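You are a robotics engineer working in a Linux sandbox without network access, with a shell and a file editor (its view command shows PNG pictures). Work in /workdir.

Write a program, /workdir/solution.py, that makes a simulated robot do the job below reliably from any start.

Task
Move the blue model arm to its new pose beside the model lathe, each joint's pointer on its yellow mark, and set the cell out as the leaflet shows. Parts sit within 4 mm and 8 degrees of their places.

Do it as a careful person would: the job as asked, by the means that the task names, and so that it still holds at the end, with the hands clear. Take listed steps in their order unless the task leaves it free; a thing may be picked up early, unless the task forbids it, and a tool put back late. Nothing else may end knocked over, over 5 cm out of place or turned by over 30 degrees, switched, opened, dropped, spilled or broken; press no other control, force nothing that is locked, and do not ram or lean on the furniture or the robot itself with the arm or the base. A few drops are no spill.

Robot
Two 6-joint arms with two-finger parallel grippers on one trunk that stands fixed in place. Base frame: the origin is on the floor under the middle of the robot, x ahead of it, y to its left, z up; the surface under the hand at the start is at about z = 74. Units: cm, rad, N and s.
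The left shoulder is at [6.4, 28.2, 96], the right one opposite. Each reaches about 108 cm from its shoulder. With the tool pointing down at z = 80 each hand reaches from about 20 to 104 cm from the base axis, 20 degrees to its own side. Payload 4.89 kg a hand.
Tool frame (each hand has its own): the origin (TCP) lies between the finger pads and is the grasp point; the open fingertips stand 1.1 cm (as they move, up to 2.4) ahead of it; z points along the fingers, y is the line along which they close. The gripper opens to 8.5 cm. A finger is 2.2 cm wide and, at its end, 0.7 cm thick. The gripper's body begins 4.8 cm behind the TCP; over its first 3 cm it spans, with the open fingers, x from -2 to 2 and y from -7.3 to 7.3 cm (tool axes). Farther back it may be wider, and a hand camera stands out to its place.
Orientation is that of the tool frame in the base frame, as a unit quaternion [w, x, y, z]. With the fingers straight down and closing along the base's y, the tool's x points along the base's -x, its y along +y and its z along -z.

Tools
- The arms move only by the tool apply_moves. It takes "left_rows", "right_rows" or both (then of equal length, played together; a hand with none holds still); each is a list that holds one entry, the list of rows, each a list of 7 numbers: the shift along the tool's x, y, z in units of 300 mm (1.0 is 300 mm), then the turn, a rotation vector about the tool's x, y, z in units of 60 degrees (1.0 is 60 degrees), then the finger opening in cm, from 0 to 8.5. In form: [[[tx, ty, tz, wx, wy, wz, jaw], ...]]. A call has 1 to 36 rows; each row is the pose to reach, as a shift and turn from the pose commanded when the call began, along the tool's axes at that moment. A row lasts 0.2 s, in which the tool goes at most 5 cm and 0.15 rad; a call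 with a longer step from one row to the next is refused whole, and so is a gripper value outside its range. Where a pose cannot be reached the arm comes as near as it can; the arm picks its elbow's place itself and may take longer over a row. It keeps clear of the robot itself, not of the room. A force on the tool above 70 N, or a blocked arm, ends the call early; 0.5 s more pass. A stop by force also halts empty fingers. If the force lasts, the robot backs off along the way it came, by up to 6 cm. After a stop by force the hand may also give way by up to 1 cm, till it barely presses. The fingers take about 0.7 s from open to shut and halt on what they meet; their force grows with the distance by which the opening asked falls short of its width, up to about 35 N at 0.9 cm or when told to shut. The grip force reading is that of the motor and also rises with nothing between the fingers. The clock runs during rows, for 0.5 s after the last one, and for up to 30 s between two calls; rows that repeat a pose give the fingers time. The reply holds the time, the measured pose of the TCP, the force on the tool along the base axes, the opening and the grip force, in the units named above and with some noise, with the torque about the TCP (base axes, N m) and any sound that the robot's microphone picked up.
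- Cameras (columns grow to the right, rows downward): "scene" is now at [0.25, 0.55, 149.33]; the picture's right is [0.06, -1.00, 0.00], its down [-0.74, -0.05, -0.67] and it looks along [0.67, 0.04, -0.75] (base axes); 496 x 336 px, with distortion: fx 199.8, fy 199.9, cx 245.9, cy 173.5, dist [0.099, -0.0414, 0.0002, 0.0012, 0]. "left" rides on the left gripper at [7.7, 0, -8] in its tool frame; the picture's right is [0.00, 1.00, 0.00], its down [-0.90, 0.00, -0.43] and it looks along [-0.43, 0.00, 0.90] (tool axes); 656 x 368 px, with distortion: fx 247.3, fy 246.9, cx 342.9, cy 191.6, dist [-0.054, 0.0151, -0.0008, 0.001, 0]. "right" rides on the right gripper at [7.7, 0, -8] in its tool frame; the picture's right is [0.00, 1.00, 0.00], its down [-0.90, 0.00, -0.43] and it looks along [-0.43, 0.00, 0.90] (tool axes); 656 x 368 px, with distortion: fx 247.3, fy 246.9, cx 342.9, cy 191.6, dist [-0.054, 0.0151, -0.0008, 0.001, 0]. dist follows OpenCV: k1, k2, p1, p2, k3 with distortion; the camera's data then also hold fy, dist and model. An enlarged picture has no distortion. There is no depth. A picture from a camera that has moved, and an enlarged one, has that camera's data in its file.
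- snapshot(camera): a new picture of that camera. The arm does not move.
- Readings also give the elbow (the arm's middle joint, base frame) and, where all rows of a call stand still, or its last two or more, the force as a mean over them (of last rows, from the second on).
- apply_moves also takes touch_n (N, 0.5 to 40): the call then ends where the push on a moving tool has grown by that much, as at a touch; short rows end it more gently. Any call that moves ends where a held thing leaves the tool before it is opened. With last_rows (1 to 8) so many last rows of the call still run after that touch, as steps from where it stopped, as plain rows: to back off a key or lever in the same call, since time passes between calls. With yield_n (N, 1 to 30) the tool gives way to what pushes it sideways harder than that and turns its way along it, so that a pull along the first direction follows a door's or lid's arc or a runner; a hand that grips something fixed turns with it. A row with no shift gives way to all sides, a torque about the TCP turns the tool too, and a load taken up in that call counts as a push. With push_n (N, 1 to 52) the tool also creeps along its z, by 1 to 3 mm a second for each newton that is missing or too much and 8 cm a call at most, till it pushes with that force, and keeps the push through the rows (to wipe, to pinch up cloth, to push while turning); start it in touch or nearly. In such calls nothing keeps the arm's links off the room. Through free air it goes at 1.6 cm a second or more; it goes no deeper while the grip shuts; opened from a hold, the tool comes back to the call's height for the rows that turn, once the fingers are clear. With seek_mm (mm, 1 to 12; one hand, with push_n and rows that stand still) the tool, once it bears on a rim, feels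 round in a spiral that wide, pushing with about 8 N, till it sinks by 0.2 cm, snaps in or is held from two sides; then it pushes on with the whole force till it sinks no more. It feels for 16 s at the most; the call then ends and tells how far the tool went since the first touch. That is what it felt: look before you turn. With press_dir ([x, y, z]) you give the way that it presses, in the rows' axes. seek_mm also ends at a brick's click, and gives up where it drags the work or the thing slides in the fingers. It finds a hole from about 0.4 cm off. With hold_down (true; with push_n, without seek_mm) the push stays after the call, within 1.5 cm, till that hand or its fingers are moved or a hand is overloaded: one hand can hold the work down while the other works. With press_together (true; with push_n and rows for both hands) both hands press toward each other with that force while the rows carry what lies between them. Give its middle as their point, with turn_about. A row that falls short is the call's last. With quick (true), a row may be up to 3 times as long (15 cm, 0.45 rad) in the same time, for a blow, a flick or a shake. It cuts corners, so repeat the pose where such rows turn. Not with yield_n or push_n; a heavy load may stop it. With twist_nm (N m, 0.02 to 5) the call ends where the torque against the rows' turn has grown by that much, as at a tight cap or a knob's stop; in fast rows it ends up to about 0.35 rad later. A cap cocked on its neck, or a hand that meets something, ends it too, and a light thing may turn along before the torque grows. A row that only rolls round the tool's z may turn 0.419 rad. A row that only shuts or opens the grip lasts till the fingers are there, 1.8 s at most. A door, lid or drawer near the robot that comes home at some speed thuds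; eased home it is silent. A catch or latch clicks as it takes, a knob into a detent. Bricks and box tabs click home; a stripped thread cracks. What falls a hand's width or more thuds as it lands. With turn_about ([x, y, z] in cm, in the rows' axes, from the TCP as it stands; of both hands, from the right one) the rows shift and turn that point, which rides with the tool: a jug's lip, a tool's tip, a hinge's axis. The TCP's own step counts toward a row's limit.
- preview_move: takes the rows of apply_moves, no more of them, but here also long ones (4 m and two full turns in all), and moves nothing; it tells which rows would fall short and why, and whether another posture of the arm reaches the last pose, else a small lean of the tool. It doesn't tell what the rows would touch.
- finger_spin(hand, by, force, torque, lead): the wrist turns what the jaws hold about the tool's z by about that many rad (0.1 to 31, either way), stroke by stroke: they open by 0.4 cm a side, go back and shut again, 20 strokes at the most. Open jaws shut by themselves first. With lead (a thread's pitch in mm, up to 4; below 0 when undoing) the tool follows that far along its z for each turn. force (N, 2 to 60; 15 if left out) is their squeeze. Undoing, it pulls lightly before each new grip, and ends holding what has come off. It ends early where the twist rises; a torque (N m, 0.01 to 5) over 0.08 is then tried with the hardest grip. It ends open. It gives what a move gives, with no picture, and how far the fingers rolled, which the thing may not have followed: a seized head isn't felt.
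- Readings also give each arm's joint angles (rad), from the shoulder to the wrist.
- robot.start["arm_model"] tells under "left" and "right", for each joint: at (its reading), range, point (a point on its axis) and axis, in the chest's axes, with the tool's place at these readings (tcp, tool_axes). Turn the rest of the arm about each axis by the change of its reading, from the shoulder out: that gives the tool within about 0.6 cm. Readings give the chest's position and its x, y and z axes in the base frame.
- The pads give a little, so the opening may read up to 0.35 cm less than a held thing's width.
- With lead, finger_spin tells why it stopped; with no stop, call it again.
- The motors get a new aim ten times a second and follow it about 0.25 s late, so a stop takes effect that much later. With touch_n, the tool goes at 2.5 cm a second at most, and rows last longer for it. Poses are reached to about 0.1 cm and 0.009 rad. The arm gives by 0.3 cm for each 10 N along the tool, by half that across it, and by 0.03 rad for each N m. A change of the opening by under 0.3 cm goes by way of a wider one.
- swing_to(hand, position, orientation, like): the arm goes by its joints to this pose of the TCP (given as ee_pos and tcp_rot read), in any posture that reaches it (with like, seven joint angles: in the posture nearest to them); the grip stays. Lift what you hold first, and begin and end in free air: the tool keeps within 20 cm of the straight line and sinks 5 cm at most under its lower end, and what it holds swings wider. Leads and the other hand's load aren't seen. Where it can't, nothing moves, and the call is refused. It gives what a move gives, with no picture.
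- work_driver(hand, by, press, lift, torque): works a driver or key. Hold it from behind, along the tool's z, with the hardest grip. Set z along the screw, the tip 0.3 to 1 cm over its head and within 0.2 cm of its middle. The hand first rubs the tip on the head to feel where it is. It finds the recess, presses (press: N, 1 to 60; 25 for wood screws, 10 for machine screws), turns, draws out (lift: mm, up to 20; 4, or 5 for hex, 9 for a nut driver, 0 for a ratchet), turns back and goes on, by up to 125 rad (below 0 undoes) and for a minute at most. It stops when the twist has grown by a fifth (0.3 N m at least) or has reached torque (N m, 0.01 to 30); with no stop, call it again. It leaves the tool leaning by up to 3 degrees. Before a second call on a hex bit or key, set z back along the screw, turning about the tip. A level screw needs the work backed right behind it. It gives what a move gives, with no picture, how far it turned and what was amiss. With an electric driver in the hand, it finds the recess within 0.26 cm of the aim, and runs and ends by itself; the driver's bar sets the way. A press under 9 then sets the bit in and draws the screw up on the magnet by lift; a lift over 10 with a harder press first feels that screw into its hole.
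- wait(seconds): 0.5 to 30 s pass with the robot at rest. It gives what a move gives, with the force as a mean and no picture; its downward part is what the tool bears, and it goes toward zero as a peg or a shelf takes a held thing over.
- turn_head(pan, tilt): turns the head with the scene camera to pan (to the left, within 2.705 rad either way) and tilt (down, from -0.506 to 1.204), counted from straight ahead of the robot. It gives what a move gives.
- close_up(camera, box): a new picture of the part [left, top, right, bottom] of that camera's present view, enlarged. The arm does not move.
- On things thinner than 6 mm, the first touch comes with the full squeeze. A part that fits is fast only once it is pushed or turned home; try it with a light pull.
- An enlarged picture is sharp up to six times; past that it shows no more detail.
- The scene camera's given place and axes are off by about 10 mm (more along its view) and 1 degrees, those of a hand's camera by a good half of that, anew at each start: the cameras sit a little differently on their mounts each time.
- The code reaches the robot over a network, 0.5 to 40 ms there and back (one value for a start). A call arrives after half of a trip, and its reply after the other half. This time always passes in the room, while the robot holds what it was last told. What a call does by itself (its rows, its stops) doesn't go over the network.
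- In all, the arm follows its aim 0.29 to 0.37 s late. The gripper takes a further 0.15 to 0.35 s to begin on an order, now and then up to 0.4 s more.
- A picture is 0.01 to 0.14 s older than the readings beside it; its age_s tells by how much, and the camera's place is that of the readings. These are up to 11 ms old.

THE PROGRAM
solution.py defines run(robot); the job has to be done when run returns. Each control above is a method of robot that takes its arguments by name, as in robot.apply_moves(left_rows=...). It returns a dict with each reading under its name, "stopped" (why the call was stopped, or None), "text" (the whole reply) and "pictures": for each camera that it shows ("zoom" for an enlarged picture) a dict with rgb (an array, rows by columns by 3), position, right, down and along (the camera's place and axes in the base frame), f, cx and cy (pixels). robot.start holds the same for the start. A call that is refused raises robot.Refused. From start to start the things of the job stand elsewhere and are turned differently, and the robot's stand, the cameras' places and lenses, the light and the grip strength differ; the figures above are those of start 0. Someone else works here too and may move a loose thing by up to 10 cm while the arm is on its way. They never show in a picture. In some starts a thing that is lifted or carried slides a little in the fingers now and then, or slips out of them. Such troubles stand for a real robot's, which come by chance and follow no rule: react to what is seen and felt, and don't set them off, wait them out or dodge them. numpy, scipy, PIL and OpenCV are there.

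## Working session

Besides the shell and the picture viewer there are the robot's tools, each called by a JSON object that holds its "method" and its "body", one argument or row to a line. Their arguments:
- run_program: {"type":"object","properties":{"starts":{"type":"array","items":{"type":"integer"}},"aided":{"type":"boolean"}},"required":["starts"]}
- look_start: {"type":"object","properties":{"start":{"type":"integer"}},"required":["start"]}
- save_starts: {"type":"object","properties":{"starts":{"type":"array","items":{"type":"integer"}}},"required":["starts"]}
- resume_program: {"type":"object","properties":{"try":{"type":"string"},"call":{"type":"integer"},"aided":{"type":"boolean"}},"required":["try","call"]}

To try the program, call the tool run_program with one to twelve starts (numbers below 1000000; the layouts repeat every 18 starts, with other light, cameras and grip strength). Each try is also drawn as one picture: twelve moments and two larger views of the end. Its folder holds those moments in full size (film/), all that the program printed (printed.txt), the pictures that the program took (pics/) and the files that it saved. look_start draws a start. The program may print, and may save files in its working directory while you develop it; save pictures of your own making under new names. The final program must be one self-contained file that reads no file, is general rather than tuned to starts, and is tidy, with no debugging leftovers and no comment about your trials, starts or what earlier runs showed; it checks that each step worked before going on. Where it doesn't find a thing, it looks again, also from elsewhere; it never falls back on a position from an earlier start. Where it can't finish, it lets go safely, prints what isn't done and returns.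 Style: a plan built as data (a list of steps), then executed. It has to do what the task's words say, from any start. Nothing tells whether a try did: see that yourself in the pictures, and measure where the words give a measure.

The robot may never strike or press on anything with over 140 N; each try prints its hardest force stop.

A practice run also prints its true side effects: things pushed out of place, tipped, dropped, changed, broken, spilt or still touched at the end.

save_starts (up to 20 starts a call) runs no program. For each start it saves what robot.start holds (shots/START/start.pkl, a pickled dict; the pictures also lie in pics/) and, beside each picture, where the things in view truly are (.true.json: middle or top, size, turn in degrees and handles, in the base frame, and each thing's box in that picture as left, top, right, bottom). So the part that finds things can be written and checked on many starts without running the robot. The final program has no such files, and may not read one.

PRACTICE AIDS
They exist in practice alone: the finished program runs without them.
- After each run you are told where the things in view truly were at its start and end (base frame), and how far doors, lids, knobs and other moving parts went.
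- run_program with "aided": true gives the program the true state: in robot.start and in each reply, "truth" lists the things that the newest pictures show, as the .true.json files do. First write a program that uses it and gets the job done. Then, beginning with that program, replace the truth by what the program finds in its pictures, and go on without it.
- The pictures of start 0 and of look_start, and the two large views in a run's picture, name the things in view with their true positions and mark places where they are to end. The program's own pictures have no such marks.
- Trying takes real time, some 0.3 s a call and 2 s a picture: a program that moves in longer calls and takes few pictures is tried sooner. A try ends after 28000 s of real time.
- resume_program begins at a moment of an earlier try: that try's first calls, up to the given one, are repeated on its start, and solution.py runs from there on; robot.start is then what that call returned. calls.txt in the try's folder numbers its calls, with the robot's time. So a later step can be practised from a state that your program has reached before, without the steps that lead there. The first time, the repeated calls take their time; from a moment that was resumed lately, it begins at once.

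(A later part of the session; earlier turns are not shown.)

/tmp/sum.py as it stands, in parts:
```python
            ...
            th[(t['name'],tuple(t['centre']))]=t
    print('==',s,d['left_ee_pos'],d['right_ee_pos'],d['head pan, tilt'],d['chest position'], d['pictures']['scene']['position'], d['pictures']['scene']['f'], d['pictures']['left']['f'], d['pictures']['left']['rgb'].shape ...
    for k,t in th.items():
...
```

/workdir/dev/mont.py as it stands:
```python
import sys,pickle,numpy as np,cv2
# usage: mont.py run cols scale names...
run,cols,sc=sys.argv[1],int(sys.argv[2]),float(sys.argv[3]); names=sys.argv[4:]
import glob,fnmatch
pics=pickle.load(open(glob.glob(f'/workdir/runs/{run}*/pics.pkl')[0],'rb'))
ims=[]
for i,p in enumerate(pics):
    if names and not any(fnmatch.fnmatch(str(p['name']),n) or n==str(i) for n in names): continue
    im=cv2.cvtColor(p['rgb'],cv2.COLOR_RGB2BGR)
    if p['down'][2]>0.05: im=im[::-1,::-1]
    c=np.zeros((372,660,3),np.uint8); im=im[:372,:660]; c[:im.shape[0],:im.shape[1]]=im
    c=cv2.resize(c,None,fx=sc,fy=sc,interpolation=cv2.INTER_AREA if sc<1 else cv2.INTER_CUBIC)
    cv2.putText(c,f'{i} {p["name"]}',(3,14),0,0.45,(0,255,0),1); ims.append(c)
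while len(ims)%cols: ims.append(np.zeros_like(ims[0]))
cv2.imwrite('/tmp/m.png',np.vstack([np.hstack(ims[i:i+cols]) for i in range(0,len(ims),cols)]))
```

View /workdir/start0/pics/000_scene.png

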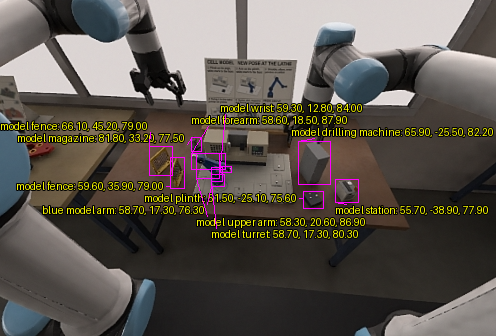

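```bash
cd /workdir; python3 -c "
import pickle
p=pickle.load(open('runs/004_start0/pics.pkl','rb'))
print([(i,x['name'],x['hand']) for i,x in enumerate(p)])"; ls /tmp/*.py /tmp/*.pkl; cat runs/010_start0/printed.txt | head -30; cat runs/010_start0/log.txt | head -40
```

```text
[(0, 'arm_front_full', 'left'), (1, 'arm_front', 'left'), (2, 'arm_front_base', 'left'), (3, 'arm_front_elbow', 'left'), (4, 'arm_front_wrist', 'left'), (5, 'arm_front60_full', 'left'), (6, 'arm_front60', 'left'), (7, 'arm_front60_base', 'left'), (8, 'arm_top_full', 'left'), (9, 'arm_top', 'left'), (10, 'arm_rear_full', 'left'), (11, 'arm_rear', 'left'), (12, 'arm_rear_base', 'left'), (13, 'arm_back_full', 'left'), (14, 'arm_back', 'left'), (15, 'arm_back_base', 'left'), (16, 'arm_x_full', 'left'), (17, 'arm_x', 'left'), (18, 'arm_nose_full', 'left'), (19, 'arm_nose', 'left'), (20, 'arm_nose_base', 'left'), (21, 'fence_side', 'left'), (22, 'fence_end', 'left'), (23, 'fence_top', 'left'), (24, 'fence_x', 'left'), (25, 'mag_a', 'left'), (26, 'mag_top', 'left'), (27, 'mag_b', 'left'), (28, 'mag_c', 'left'), (29, 'drill26_full', 'right'), (30, 'drill26', 'right'), (31, 'stat26', 'right'), (32, 'plinth26', 'right'), (33, 'drill116_full', 'right'), (34, 'drill116', 'right'), (35, 'stat116', 'right'), (36, 'plinth116', 'right'), (37, 'drill-64_full', 'right'), (38, 'drill-64', 'right'), (39, 'stat-64', 'right'), (40, 'plinth-64', 'right'), (41, 'drill-154_full', 'right'), (42, 'drill-154', 'right'), (43, 'stat-154', 'right'), (44, 'plinth-154', 'right'), (45, 'plinth_top', 'right'), (46, 'stat_top', 'right'), (47, 'drill_top', 'right'), (48, 'board0_80_full', 'right'), (49, 'board0_80', 'right'), (50, 'pegs0_80', 'right'), (51, 'board90_64_full', 'right'), (52, 'board90_64', 'right'), (53, 'pegs90_64',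 'right'), (54, 'board-90_64_full', 'right'), (55, 'board-90_64', 'right'), (56, 'pegs-90_64', 'right'), (57, 'board0_45_full', 'right'), (58, 'board0_45', 'right'), (59, 'pegs0_45', 'right')]
/tmp/a.py
/tmp/b.py
/tmp/c.py
/tmp/cal.py
/tmp/cal0.pkl
/tmp/cal2.py
/tmp/cal3.py
/tmp/dims.py
/tmp/g.py
/tmp/sum.py
open 121.8 [55.71, -12.85, 88.5]  F [-0.8, -0.1, -0.6] M [0.01, -0.01, 0.01] gap 3.98 0.0 ["right joints allow a turn about the tool's z of: [4.363, -1.571]"]
   truth [('plinth', [55.5, -2.5, 76.8], -90.0, 0), ('odel arm', [55.5, -2.5, 78.5], -90.0, 0), ('forearm', 14.7), ('turret', 1.0), ('wrist', 15.1), ('upper arm', 30.3)]
up 123.5 [55.58, -13.62, 90.55]  F [0.1, -0.5, 0.4] M [0.0, -0.04, 0.01] gap 3.98 0.1 ["right joints allow a turn about the tool's z of: [4.363, -1.571]"]
   truth [('plinth', [55.5, -2.5, 76.8], -90.0, 0), ('odel arm', [55.5, -2.5, 78.5], -90.0, 0), ('forearm', 14.8), ('turret', 1.0), ('wrist', 15.1), ('upper arm', 30.3)]
up 125.3 [55.58, -14.44, 92.29]  F [-0.4, -1.1, 0.2] M [-0.01, -0.02, -0.03] gap 3.98 0.0 ["right joints allow a turn about the tool's z of: [4.363, -1.571]"]
   truth [('plinth', [55.5, -2.5, 76.8], -90.0, 0), ('odel arm', [55.5, -2.4, 78.5], -90.0, 0), ('turret', 0.9), ('forearm', 14.8), ('wrist', 15.1), ('upper arm', 30.3)]
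grip 136.9 [55.61, -16.54, 83.71] [-0.06, 0.01, -0.04, -0.08, 0.27, 0.02] F [-0.5, -0.4, 0.3] M [0.01, -0.06, -0.08] gap 2.07 35.1 ["right joints allow a turn about the tool's z of: [4.538, -1.396]"]
   truth [('plinth', [55.5, -2.5, 76.8], -90.0, 0), ('odel arm', [55.5, -2.4, 78.5], -90.0, 0), ('wrist', 15.0), ('turret', 0.7), ('forearm', 15.3), ('upper arm', 30.4)]
-15 140.4 [55.64, -17.36, 84.96] [0.0, -0.02, 0.06, 0.08, -0.06, 0.08] F [-0.1, -0.2, 1.1] M [0.01, 0.13, 0.03] gap 2.07 34.4 ["right joints allow a turn about the tool's z of: [4.363, -1.745]", 'heard: click, click']
   truth [('plinth', [55.5, -2.5, 76.8], -90.0, 0), ('odel arm', [55.5, -2.4, 78.5], -90.0, 0), ('wrist', -14.4), ('turret', 0.7), ('forearm', 14.4), ('upper arm', 31.0)]
   truth [('plinth', [55.5, -2.5, 76.8], -90.0, 0), ('odel arm', [55.5, -2.4, 78.5], -90.0, 0), ('turret', 0.6), ('forearm', 14.8), ('wrist', -14.6), ('upper arm', 30.9)]
grip 156.4 [55.74, -17.84, 84.78] [0.05, -0.12, 0.15, 0.0, 0.35, -0.0] F [-0.5, 0.0, 0.5] M [-0.02, 0.13, -0.08] gap 2.1 35.1 ["right joints allow a turn about the tool's z of: [4.538, -1.396]"]
   truth [('plinth', [55.5, -2.5, 76.8], -90.0, 0), ('odel arm', [55.5, -2.4, 78.5], -90.0, 0), ('wrist', -14.9), ('turret', 1.1), ('forearm', 15.3), ('upper arm', 30.9)]
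-45 159.9 [55.62, -18.01, 86.76] [0.19, 0.0, 0.03, -0.01, -0.46, 0.24] F [0.3, 0.4, 0.4] M [0.05, -0.16, -0.2] gap 2.1 34.9 ["right joints allow a turn about the tool's z of: [4.363, -1.571]", 'heard: click']
   truth [('plinth', [55.5, -2.5, 76.8], -90.0, 0), ('odel arm', [55.5, -2.4, 78.5], -90.0, 0), ('wrist', -41.6), ('turret', 0.7), ('forearm', 13.6), ('upper arm', 30.7)]
   truth [('plinth', [55.5, -2.5, 76.8], -90.0, 0), ('odel arm', [55.5, -2.4, 78.5], -90.0, 0), ('turret', 0.4), ('wrist', -42.3), ('forearm', 14.1), ('upper arm', 30.8)]
```

```bash
cd /workdir; python3 dev/mont.py 004 3 0.8 1 2 6 9 11 14 17 19 20 && cp /tmp/m.png /tmp/m1.png; python3 dev/mont.py 004 4 0.62 21 22 23 25 26 27 30 34 38 42 31 35 39 43 32 45 46 47 49 58 && cp /tmp/m.png /tmp/m2.png
```

```text
(no output)
```

View /tmp/m1.png

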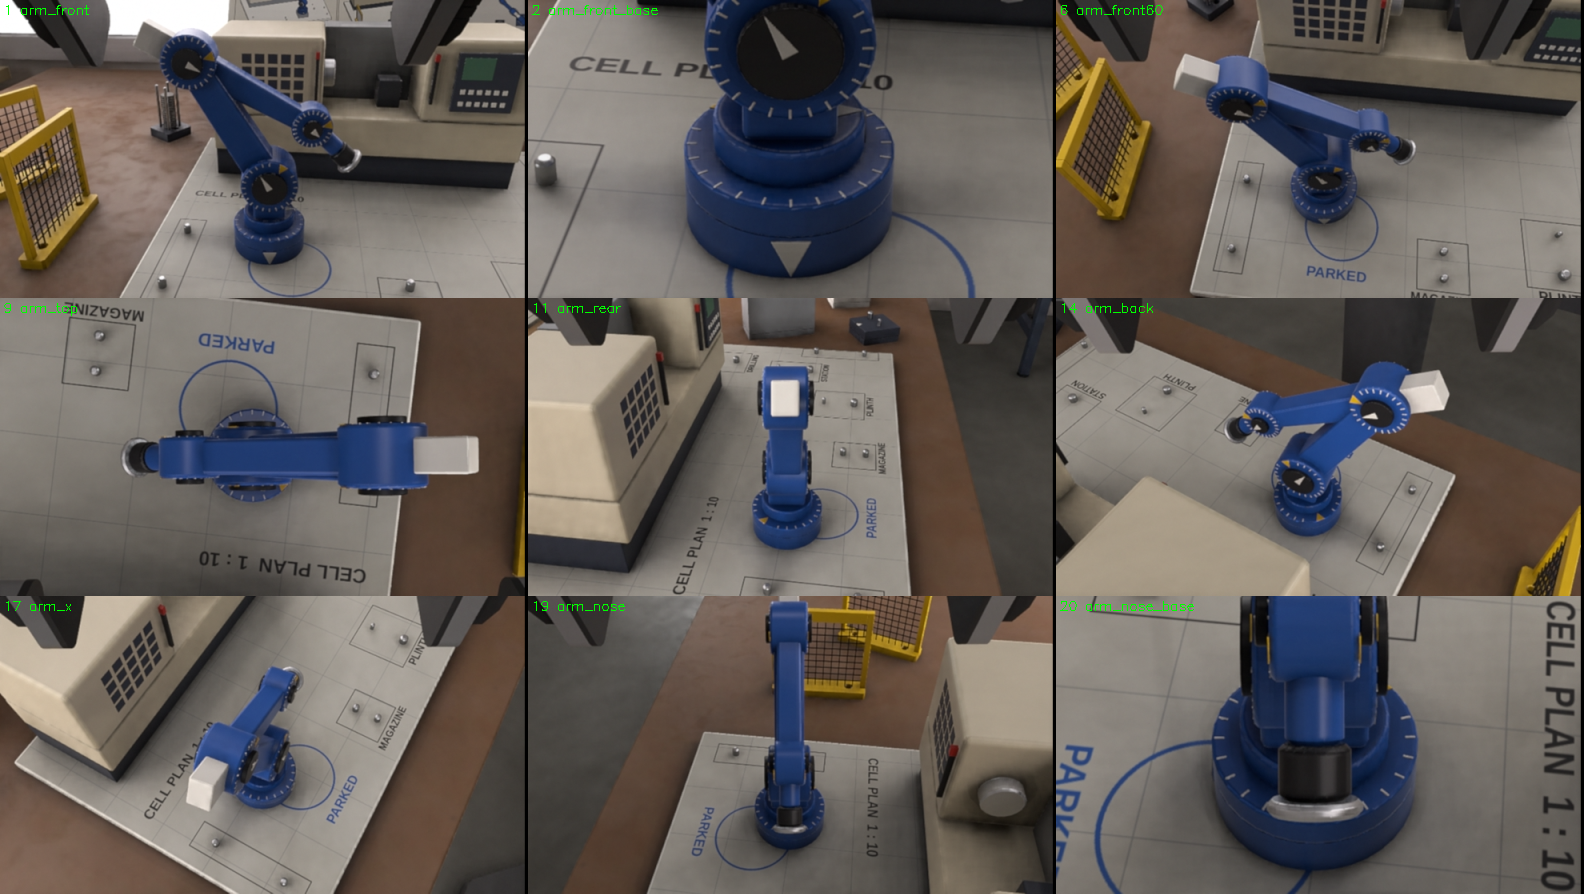

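View /tmp/m2.png

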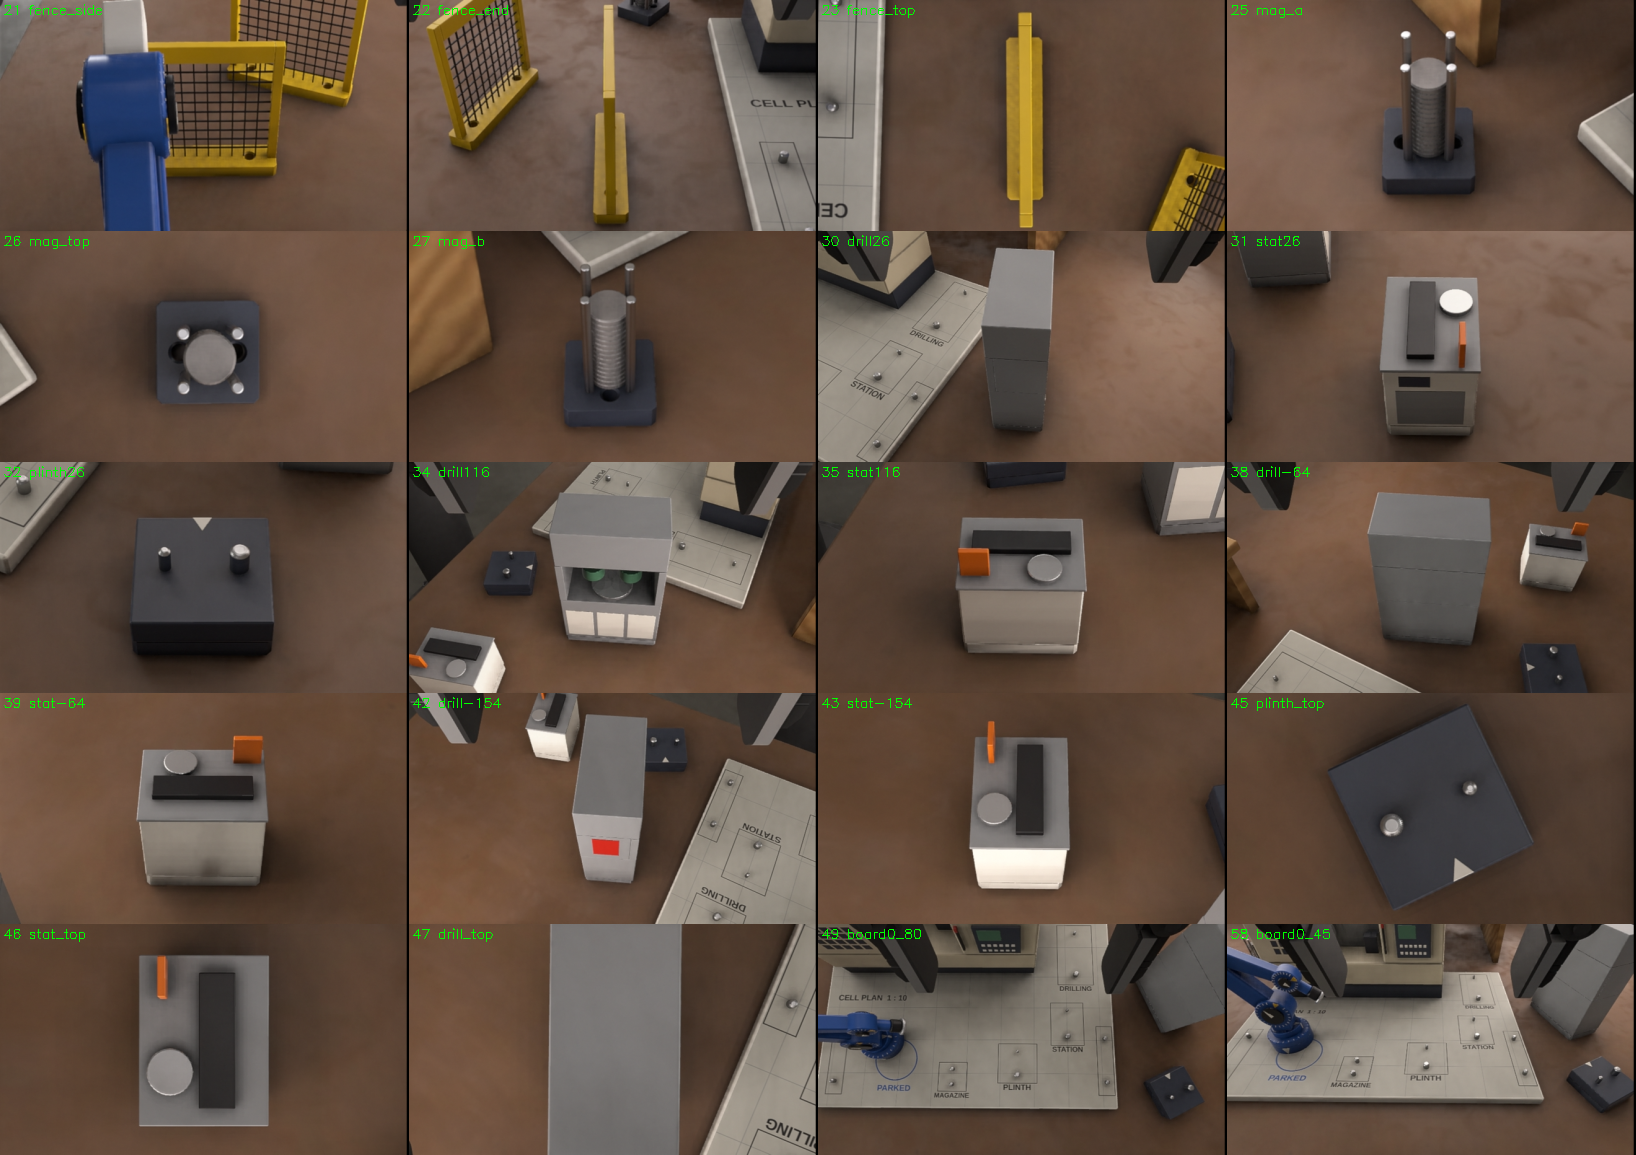

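```bash
cd /workdir; python3 - <<'E'
import pickle,numpy as np,cv2
ims=[]
for i in range(18):
    s=pickle.load(open(f'shots/{i}/start.pkl','rb'))
    im=s['pictures']['scene']['rgb'][70:250,100:400,::-1]
    im=cv2.resize(im,None,fx=1.35,fy=1.35,interpolation=cv2.INTER_CUBIC)
    cv2.putText(im,str(i),(3,14),0,0.5,(0,255,0),1); ims.append(im)
    print(i,s['left_ee_pos'],s['right_ee_pos'],s['head pan, tilt'],s['chest position'],s['pictures']['scene']['f'],s['pictures']['left']['f'],s['pictures']['left']['rgb'].shape)
while len(ims)%4: ims.append(ims[0]*0)
cv2.imwrite('/tmp/m.png',np.vstack([np.hstack(ims[i:i+4]) for i in range(0,len(ims),4)]))
E
cat /tmp/sum.py
```

```text
0 [59.53, 29.99, 113.77] [53.92, -15.35, 105.59] [0.061, 0.841] [0.01, 0.01, 95.98] 199.8 247.3 (368, 656, 3)
1 [54.84, 11.68, 106.7] [64.5, -43.1, 105.71] [-0.068, 0.826] [-0.01, -0.01, 96.02] 211.1 247.3 (368, 656, 3)
2 [54.01, 14.97, 108.41] [49.43, -33.49, 105.31] [-0.157, 0.754] [-0.01, -0.0, 95.99] 235.3 247.3 (368, 656, 3)
3 [57.59, 33.31, 106.48] [52.86, -18.61, 115.48] [0.164, 0.824] [-0.0, -0.0, 96.0] 200.1 247.3 (368, 656, 3)
4 [57.29, 18.67, 114.12] [51.5, -22.14, 114.81] [0.049, 0.869] [-0.0, -0.0, 96.0] 202.3 247.3 (368, 656, 3)
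5 [46.91, 7.1, 115.0] [46.3, -31.58, 114.42] [-0.115, 0.752] [-0.03, -0.02, 95.98] 242.7 247.3 (368, 656, 3)
6 [55.31, 8.87, 107.38] [51.78, -30.33, 108.86] [-0.176, 0.874] [-0.02, 0.01, 95.99] 210.7 247.3 (368, 656, 3)
7 [56.4, 23.94, 108.19] [51.68, -21.74, 115.74] [-0.182, 0.602] [0.02, 0.02, 95.99] 224.7 247.3 (368, 656, 3)
8 [66.19, 28.96, 106.91] [52.61, -19.3, 109.63] [0.005, 0.815] [0.01, 0.01, 95.99] 213.5 247.3 (368, 656, 3)
9 [52.06, 20.84, 113.49] [58.94, -33.49, 110.3] [0.106, 0.833] [-0.0, -0.01, 95.99] 211.1 247.3 (368, 656, 3)
10 [60.47, 32.06, 106.98] [53.73, -15.98, 111.29] [0.056, 0.792] [0.01, -0.01, 96.02] 197.7 247.3 (368, 656, 3)
11 [63.36, 22.19, 110.55] [51.28, -22.65, 107.12] [0.178, 0.88] [0.02, 0.0, 95.99] 203.3 247.3 (368, 656, 3)
12 [53.06, 18.09, 112.26] [60.97, -30.71, 112.81] [0.002, 0.822] [-0.02, -0.01, 96.0] 217.2 247.3 (368, 656, 3)
13 [53.19, 17.71, 114.38] [59.02, -22.19, 112.97] [0.122, 0.901] [0.02, -0.02, 96.01] 236.6 247.3 (368, 656, 3)
14 [53.49, 16.78, 115.67] [47.82, -29.25, 114.43] [-0.01, 0.747] [0.01, -0.0, 96.0] 236.6 247.3 (368, 656, 3)
15 [52.8, 18.82, 107.76] [55.53, -25.14, 112.68] [0.016, 0.82] [0.01, 0.01, 95.99] 229.5 247.3 (368, 656, 3)
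16 [54.62, 12.56, 107.49] [65.15, -45.48, 111.31] [0.005, 0.824] [-0.01, 0.01, 95.99] 200.9 247.3 (368, 656, 3)
17 [52.66, 19.21, 113.95] [59.19, -31.4, 114.64] [-0.061, 0.819] [0.0, -0.01, 96.0] 205.2 247.3 (368, 656, 3)
import pickle, json, numpy as np, cv2
ims=[]
for s in range(18):
    d=pickle.load(open(f'shots/{s}/start.pkl','rb'))
    th={}
    for c in ['scene','left','right']:
        seen={}
        for t in json.load(open(f'shots/{s}/pics/000_{c}.true.json'))['things']:
            th[(t['name'],tuple(t['centre']))]=t
    print('==',s,d['left_ee_pos'],d['right_ee_pos'],d['head pan, tilt'],d['chest position'], d['pictures']['scene']['position'], d['pictures']['scene']['f'], d['pictures']['left']['f'], d['pictures']['left']['rgb'].shape)
    for k,t in th.items():
        print('   ',t['name'],t['centre'],t.get('size',''),t.get('yaw',''),t.get('foot_top_z',''),t.get('now',''),t.get('pivot',''),t.get('shut_open',''))
    ims.append(cv2.cvtColor(d['pictures']['scene']['rgb'],cv2.COLOR_RGB2BGR))
for k in range(2):
    cv2.imwrite(f'/tmp/scenes{k}.png',np.vstack([np.hstack(ims[9*k+3*i:9*k+3*i+3]) for i in range(3)]))
```

View /tmp/m.png

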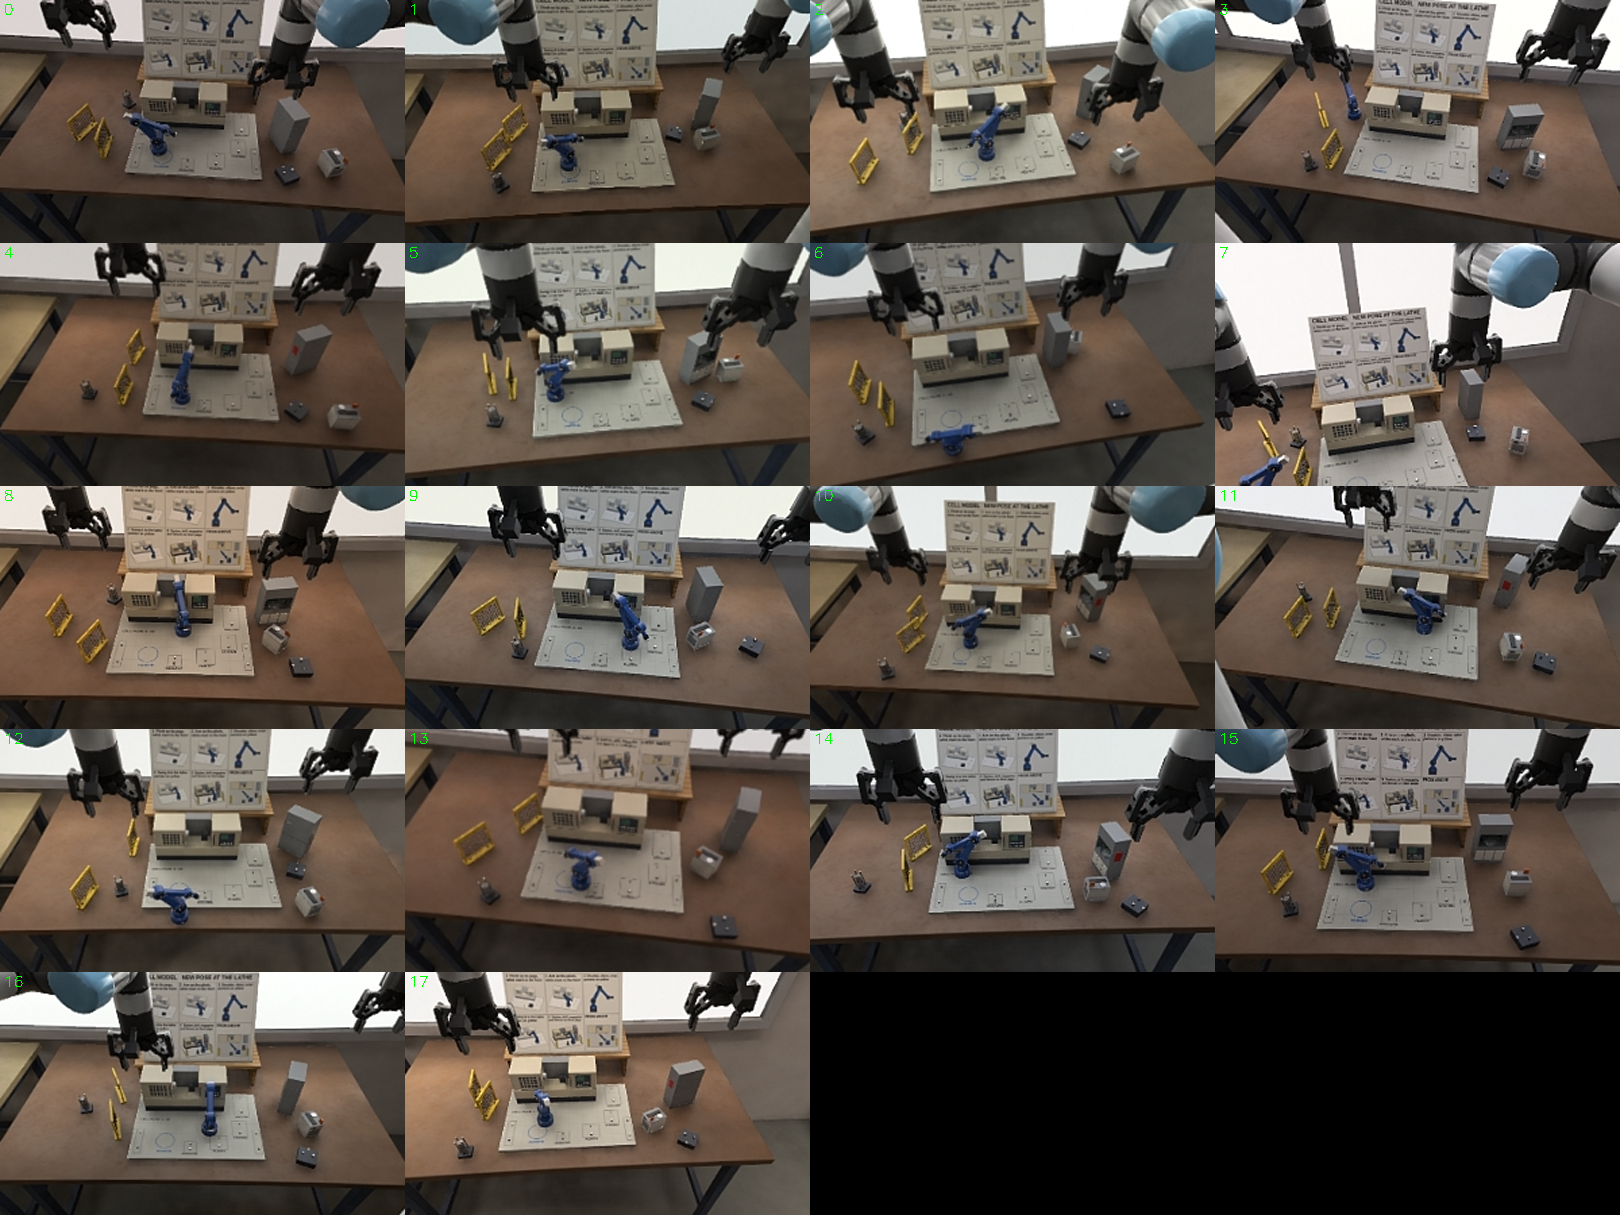

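```bash
cd /workdir; cat > dev/p1_geometry.py <<'E'
"""Set out the model cell as its leaflet shows.

Lengths are in cm, angles in degrees, and poses are 4 x 4 matrices.  A part's
own frame has its origin under the middle of its foot and its front toward -y.
"""
import itertools
from dataclasses import dataclass, field, replace
from functools import cached_property

import cv2
import numpy as np
from scipy import ndimage
from scipy.spatial.transform import Rotation


class Trouble(Exception):
    """A step did not work; the message says what was seen or felt."""


# ---------------------------------------------------------------- poses

def shift(x=0.0, y=0.0, z=0.0):
    pose = np.eye(4)
    pose[:3, 3] = x, y, z
    return pose


def turn(axis, degrees):
    i, j = {"x": (1, 2), "y": (2, 0), "z": (0, 1)}[axis]
    c, s = np.cos(np.radians(degrees)), np.sin(np.radians(degrees))
    pose = np.eye(4)
    pose[i, i], pose[i, j], pose[j, i], pose[j, j] = c, -s, s, c
    return pose


def tool_down(yaw):
    """The tool with its fingers straight down; at yaw 0 its camera is on the -x side."""
    return turn("z", yaw) @ np.diag([-1.0, 1, -1, 1])


def nudge(step):
    """The pose of a shift (three numbers) and a rotation vector (three more)."""
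    pose = shift(*step[:3])
    pose[:3, :3] = cv2.Rodrigues(np.radians(np.asarray(step[3:6], float)))[0]
    return pose


def step_of(pose):
    """The reverse of nudge."""
    return np.r_[pose[:3, 3], Rotation.from_matrix(pose[:3, :3]).as_rotvec(degrees=True)]


def inverse(pose):
    back = np.eye(4)
    back[:3, :3] = pose[:3, :3].T
    back[:3, 3] = -pose[:3, :3].T @ pose[:3, 3]
    return back


def carry(pose, points):
    """Points of a frame, or of each of many frames, in the frame that it stands in."""
    return np.asarray(points, float) @ pose[..., :3, :3].swapaxes(-1, -2) + pose[..., None, :3, 3]


def apart(one, other):
    """The distance and the angle between two poses."""
    step = step_of(inverse(one) @ other)
    return norm(step[:3]), norm(step[3:])


def heading(pose):
    return np.degrees(np.arctan2(pose[1, 0], pose[0, 0]))


def lean(pose):
    return np.degrees(np.arccos(np.clip(pose[2, 2], -1, 1)))


def wrap(degrees):
    return (degrees + 180.0) % 360.0 - 180.0


def norm(vectors):
    return np.sqrt(dot(vectors, vectors))


def dot(one, other):
    return np.einsum("...i,...i", one, other)


def spread(low, high, pitch):
    """The middles of equal pieces, about pitch long, between low and high."""
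    count = max(1, int(round(abs(high - low) / pitch)))
    return low + (high - low) * (np.arange(count) + 0.5) / count


def grid(*ticks):
    return np.stack(np.meshgrid(*ticks, indexing="ij"), -1).reshape(-1, len(ticks))

E
cat > dev/p2_solids.py <<'E'

# ---------------------------------------------------------------- solids

@dataclass(eq=False)
class Solid:
    """A box, or a cylinder round its own z, on one link of a thing."""
    colour: str
    pose: np.ndarray
    half: np.ndarray
    round: bool
    link: int = 0
    sharp: bool = True      # whether its edges show in pictures where they are modelled
    taper: tuple = (0, 0)   # by what part a box's x and y shrink from its middle to its top

    def edges(self, eye, pitch):
        """Points on the edges and on the outline seen from eye, and points a little further on."""
        marks = []
        if self.round:
            radius, _, half = self.half
            for a, z in grid(spread(0, 2 * np.pi, min(pitch / radius, 0.6)), [-half, half]):
                marks.append([radius * np.cos(a), radius * np.sin(a), z, -np.sin(a), np.cos(a), 0])
            x, y, _ = carry(inverse(self.pose), [eye])[0]
            if np.hypot(x, y) > 1.5 * radius:
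                sides = np.arctan2(y, x) + np.arccos(radius / np.hypot(x, y)) * np.array([-1, 1])
                for a, z in grid(sides, spread(-half, half, pitch)):
                    marks.append([radius * np.cos(a), radius * np.sin(a), z, 0, 0, 1])
        else:
            for axis in np.flatnonzero(self.half > 0.2):
                along = spread(0.1 - self.half[axis], self.half[axis] - 0.1, pitch)
                sides = [along if i == axis else [-h, h] for i, h in enumerate(self.half)]
                marks += [[*point, *np.eye(3)[axis]] for point in grid(*sides)]
        marks = np.array(marks)
        pairs = np.stack([marks[:, :3], marks[:, :3] + 0.01 * marks[:, 3:]], 1)
        pairs[..., :2] *= 1 - pairs[..., 2:] / self.half[2] * self.taper
        return carry(self.pose, pairs)

    def skin(self, pitch):
        """Points all over the surface."""
        points = grid(*[np.linspace(-h, h, int(np.ceil(2 * h / pitch)) + 1) for h in self.half])
        points = points[(np.abs(points) >= self.half - 1e-9).any(1)]
        if self.round:
            flat = points[:, :2]
            flat *= (np.abs(flat).max(1) / np.maximum(norm(flat), 1e-9))[:, None]
        return carry(self.pose, points)


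def bounds(span):
    """A span is a pair of bounds, or a width about zero."""
    return (-span / 2, span / 2) if np.isscalar(span) else span


def box(colour, xs, ys, zs, frame=np.eye(4), **more):
    low, high = np.array([bounds(xs), bounds(ys), bounds(zs)], float).T
    return Solid(colour, frame @ shift(*(low + high) / 2), (high - low) / 2, False, **more)


def rod(colour, radius, axis, span, at=(0, 0, 0), **more):
    low, high = bounds(span)
    onto = {"x": turn("y", 90), "y": turn("x", -90), "z": np.eye(4)}[axis]
    pose = shift(*at) @ onto @ shift(z=(low + high) / 2)
    return Solid(colour, pose, np.array([radius, radius, (high - low) / 2]), True, **more)


class Body:
    """Solids, each standing where its link does."""

    def __init__(self, solids, links):
        poses = np.array([links[solid.link] @ solid.pose for solid in solids])
        self.back = np.linalg.inv(poses)
        self.half = np.array([solid.half for solid in solids])[:, None]
        self.round = np.array([solid.round for solid in solids])[:, None]
        self.taper = np.array([solid.taper for solid in solids])[:, None]
        reach = (np.abs(poses[:, :3, :3]) @ self.half.swapaxes(1, 2))[..., 0]
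        self.low, self.high = (poses[:, :3, 3] - reach).min(0), (poses[:, :3, 3] + reach).max(0)
        self.middle, self.radius = (self.low + self.high) / 2, norm(self.high - self.low) / 2

    def clearance(self, centres, radii, enough):
        """The least distance from any of the balls to the body, up to enough."""
        near = norm(centres - np.clip(centres, self.low, self.high)) - radii < enough
        if not near.any():
            return enough
        local = carry(self.back, centres[near])
        out = np.abs(local) - self.half
        out[..., 0] = np.where(self.round, norm(local[..., :2]) - self.half[..., 0], out[..., 0])
        out[..., 1] = np.where(self.round, out[..., 0].clip(max=0), out[..., 1])
        distance = norm(out.clip(min=0)) + out.max(-1).clip(max=0)
        return min(enough, (distance - radii[near]).min())

    def entries(self, eye, points, swell=0.0):
        """For each solid, the part of the way from eye to each point at which it is met; else inf."""
        origin = carry(self.back, [eye])
        way = carry(self.back, points) - origin + 1e-9
        half = self.half.copy()
        half[..., :2] *= 1 - self.taper
        half = np.maximum(half + swell, 1e-3)
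        one, other = (-half - origin) / way, (half - origin) / way
        first, last = np.minimum(one, other), np.maximum(one, other)
        a, b = dot(way[..., :2], way[..., :2]), dot(way[..., :2], origin[..., :2])
        square = b * b - a * (dot(origin[..., :2], origin[..., :2]) - half[..., 0] ** 2)
        root = np.sqrt(square.clip(min=0))
        first = np.maximum(first.max(-1), np.where(self.round, (-b - root) / a, -np.inf))
        last = np.minimum(last.min(-1), np.where(self.round, (-b + root) / a, np.inf))
        return np.where((first < last) & (last > 0), first, np.inf)

    def hides(self, eye, points, swell):
        return self.entries(eye, points, swell).min(0) < 1

E
cat > dev/p3_models.py <<'E'

# ---------------------------------------------------------------- the things of the cell

JOINTS = ("turret", "shoulder", "elbow", "wrist")
DETENT = 15.0
PEG_HEIGHT = 1.1


def arm_links(angles):
    """The poses of the model arm's five links in the frame of its base."""
    turret = turn("z", angles[0])
    upper = turret @ shift(z=6.0) @ turn("y", angles[1])
    fore = upper @ shift(z=10.5) @ turn("y", angles[2])
    hand = fore @ shift(x=9.5) @ turn("y", angles[3])
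    return np.array([np.eye(4), turret, upper, fore, hand])


@dataclass(eq=False)
class Grasp:
    tool: np.ndarray        # the tool's pose on the link
    width: float
    opening: float
    link: int = 0
    merit: float = 0.0      # how many cm of clearance it is worth over the other grasps


@dataclass(eq=False)
class Model:
    name: str
    solids: list
    foot: tuple = (0, 0)    # its size in x and y
    places: tuple = ()      # where it belongs on the board
    grasps: list = field(default_factory=list)
    alike: int = 1          # in how many turns about z its outline is much the same
    same: int = 1           # in how many it is quite the same


@dataclass(eq=False, frozen=True)
class Thing:
    model: Model
    pose: np.ndarray
    angles: tuple = (0, 0, 0, 0)

    @cached_property
    def links(self):
        return self.pose @ arm_links(self.angles)

    @cached_property
    def body(self):
        return Body(self.model.solids, self.links)

    def skin(self, pitch):
        return np.vstack([carry(self.links[s.link], s.skin(pitch)) for s in self.model.solids])


def top_grasps(height, width, opening, yaws, along=(0,), tilts=(0,), merit=0.0):
    """Grasps from above, also off the middle and leaning about the line of closing."""
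    return [Grasp(shift(z=height) @ turn("z", yaw) @ shift(x=x) @ turn("y", tilt) @ tool_down(0),
                  width, opening, merit=merit - abs(x) / 3 - abs(tilt) / 30)
            for yaw in yaws for x in along for tilt in tilts]


def limb_grasps(link, point, tilts, width, opening):
    """Grasps across a link of the model arm; the first of the tilts is the best."""
    return [Grasp(shift(*point) @ turn("y", tilt) @ tool_down(yaw), width, opening, link,
                  merit=-abs(tilt - tilts[0]) / 40)
            for tilt in tilts for yaw in (180, 0)]


PLINTH = Model("plinth", [
    box("dark", 5.6, 5.6, (0, 2.2)),
    rod("grey", 0.37, "z", (2.2, 3.3), (-1.5, 0, 0), sharp=False),
    rod("grey", 0.22, "z", (2.2, 3.3), (1.5, 0, 0), sharp=False),
    box("light", 0.5, (-2.78, -2.35), (2.2, 2.22), sharp=False),
], (5.6, 5.6), [(7.5, -8.5)], top_grasps(2.3, 5.6, 7.6, (0, 90, 180, 270), tilts=(0, -15, 15)), alike=4)

ARM = Model("arm", [
    rod("blue", 2.8, "z", (0, 2.2)),
    box("light", 0.6, (-2.82, -2.7), (0.5, 1.1), sharp=False),
    rod("blue", 1.95, "z", (2.2, 3.2), link=1),
    box("blue", 2.4, 2.65, (3.2, 6), link=1, sharp=False),
    rod("blue", 2.1, "y", 3.0, link=2),
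    rod("dark", 1.28, "y", 3.6, link=2),
    box("blue", 2.2, 2.0, (0, 10.5), link=2, taper=(0.135, 0)),
    rod("blue", 1.78, "y", 2.6, link=3),
    rod("dark", 0.98, "y", 3.2, link=3),
    box("blue", 1.58, 1.6, (0, 9.5), turn("y", 90), link=3, taper=(0.175, 0)),
    box("light", (-3.6, 0), 1.4, 1.85, link=3),
    rod("blue", 1.4, "y", 1.9, link=4),
    rod("dark", 0.66, "y", 2.5, link=4),
    rod("blue", 0.65, "x", (0, 2.7), link=4),
    rod("dark", 0.78, "x", (2.7, 3.9), link=4),
    rod("grey", 1.08, "x", (3.9, 4.3), link=4),
], (5.6, 5.6), [(7.5, -8.5)])

STATION = Model("station", [
    box("light", 4.8, 6.4, (0, 5.84)),
    box("grey", 5.0, 6.6, (5.84, 6.0)),
    box("grey", 3.8, (-3.22, -3.2), (0.9, 4.2), sharp=False),
    box("dark", (-1.16, 0.18), 5.16, (6.0, 6.38)),
    rod("light", 0.88, "z", (6.0, 6.28), (1.3, 1.23, 0)),
    box("orange", (1.43, 1.7), (-3.1, -1.6), (6.0, 7.8)),
], (4.8, 6.4), [(15, -2.5)],
    top_grasps(5.2, 5.0, 7.0, (90, 270), tilts=(0, -20, 20))
    + top_grasps(5.2, 6.6, 8.5, (0, 180), tilts=(0, -20, 20), merit=-0.5), alike=2)

DRILL = Model("drill", [
    box("grey", 5.4, 10, (0, 16.5)),
    box("orange", (-1.4, 1.0), (-5.02, -5), (8.4, 12), sharp=False),
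    box("dark", (-2.72, -2.7), 8.6, (7.6, 12.5), sharp=False),
    box("light", (-2.72, -2.7), 9.2, (1.3, 5.8), sharp=False),
], (5.4, 10), [(16.5, 8.8)], top_grasps(14.3, 5.4, 7.6, (90, 270), tilts=(0, -15, 15)), alike=2)

MAGAZINE = Model("magazine", [
    box("dark", 4, 4, (0, 1.2)),
    rod("grey", 0.87, "z", (1.2, 5.8)),
    *[rod("grey", 0.18, "z", (1.2, 7), (x, y, 0)) for x in (-0.89, 0.89) for y in (-0.89, 0.89)],
    *[rod("black", 0.42, "z", (1.2, 1.21), (0, y, 0), sharp=False) for y in (-1.1, 1.1)],
], (4, 4), [(-2, -10.5)], top_grasps(5.2, 2.1, 4.4, (0, 90, 180, 270), tilts=(0, -20, 20)), alike=4, same=2)

FENCE = Model("fence", [
    box("yellow", 2.2, 10, (0, 0.95)),
    box("yellow", 0.6, 10, (8.4, 10)),
    box("yellow", 0.6, (-5, -4.44), (0.95, 8.4)),
    box("yellow", 0.6, (4.44, 5), (0.95, 8.4)),
], (2.2, 10), [(20.5, -8), (-19.5, -8)],
    top_grasps(9.8, 0.6, 3.0, (90, 270), along=(0, -2, 2), tilts=(0, -20, 20)), alike=2, same=2)

PARTS = (DRILL, ARM, FENCE, FENCE, STATION, PLINTH, MAGAZINE)

# What is fixed stands in the board's frame, whose origin is the middle of its top.
BOARD = Model("board", [box("light", 44, 30, (-1.2, 0))])
TABLE = Model("table", [box("table", 140, (-21, 50), (-4, -1.2))])
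LATHE = Model("lathe", [
    box("light", (-20, 10), (5.0, 14.2), (0, 6)),
    box("light", (-20, -9), (8, 14.2), (6, 14.3)),
    box("light", (0, 10), (8, 14.2), (6, 14.3)),
])
LEAFLET = Model("leaflet", [
    box("table", 46, (20, 44), (-1.2, 9.8)),
    box("light", 42, (0, 1), (0, 33), shift(0, 22, 9.8) @ turn("x", -36)),
])

E
cat > dev/load.py <<'E'
import glob,sys,os,pickle,json,time
for _f in sorted(glob.glob('/workdir/dev/p[0-9]_*.py')): exec(compile(open(_f).read(),_f,'exec'),globals())
np.set_printoptions(suppress=True,linewidth=220,precision=3)
def mont(ims,cols,sc=1.0,out='/tmp/m.png'):
    h=max(i.shape[0] for i in ims)+2; w=max(i.shape[1] for i in ims)+2; o=[]
    for im in ims:
        c=np.zeros((h,w,3),np.uint8); c[:im.shape[0],:im.shape[1]]=im
        o.append(cv2.resize(c,None,fx=sc,fy=sc,interpolation=cv2.INTER_AREA if sc<1 else cv2.INTER_CUBIC) if sc!=1 else c)
    while len(o)%cols: o.append(o[0]*0)
    cv2.imwrite(out,np.vstack([np.hstack(o[i:i+cols]) for i in range(0,len(o),cols)]))
E
cat > /tmp/lathe.py <<'E'
exec(open('/workdir/dev/load.py').read())
pics=pickle.load(open('/workdir/runs/004_start0/pics.pkl','rb'))
M={'left':nudge([-.4,-.18,-1.35,0,.5,.27]),'right':nudge([-.11,.23,-1.17,.09,.35,-.42])}
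B=shift(64.12,5.06,75.2)@turn('z',-90.02)
ims=[]
for i in map(int,sys.argv[1:]):
    p=pics[i]; C=shift(*p['position']); C[:3,:3]=np.column_stack([p['right'],p['down'],p['along']]); C=C@M[p['hand']]
    im=p['rgb'][...,::-1].copy()
    if 'dist' in p:
        K=np.array([[p['f'],0,p['cx']],[0,p['fy'],p['cy']],[0,0,1]]); im=cv2.undistort(im,K,p['dist'])
    S=1.25; im=cv2.resize(im,None,fx=S,fy=S,interpolation=cv2.INTER_CUBIC)
    for m in (LATHE,LEAFLET,TABLE):
        t=Thing(m,B)
        for s in m.solids:
            P=carry(B,s.edges(C[:3,3],0.5)[:,0]); P=P[~t.body.hides(C[:3,3],P,-0.03)]; v=carry(inverse(C),P); v=v[v[:,2]>1]
            for u in (p['f']*v[:,:2]/v[:,2:]+[p['cx']+.5,p['cy']+.5])*S-.5: cv2.circle(im,(int(u[0]),int(u[1])),1,(0,255,0),-1)
    ims.append(im)
mont(ims,2)
E
python3 /tmp/lathe.py 0 10 18 51 54 57
```

```text
(no output)
```

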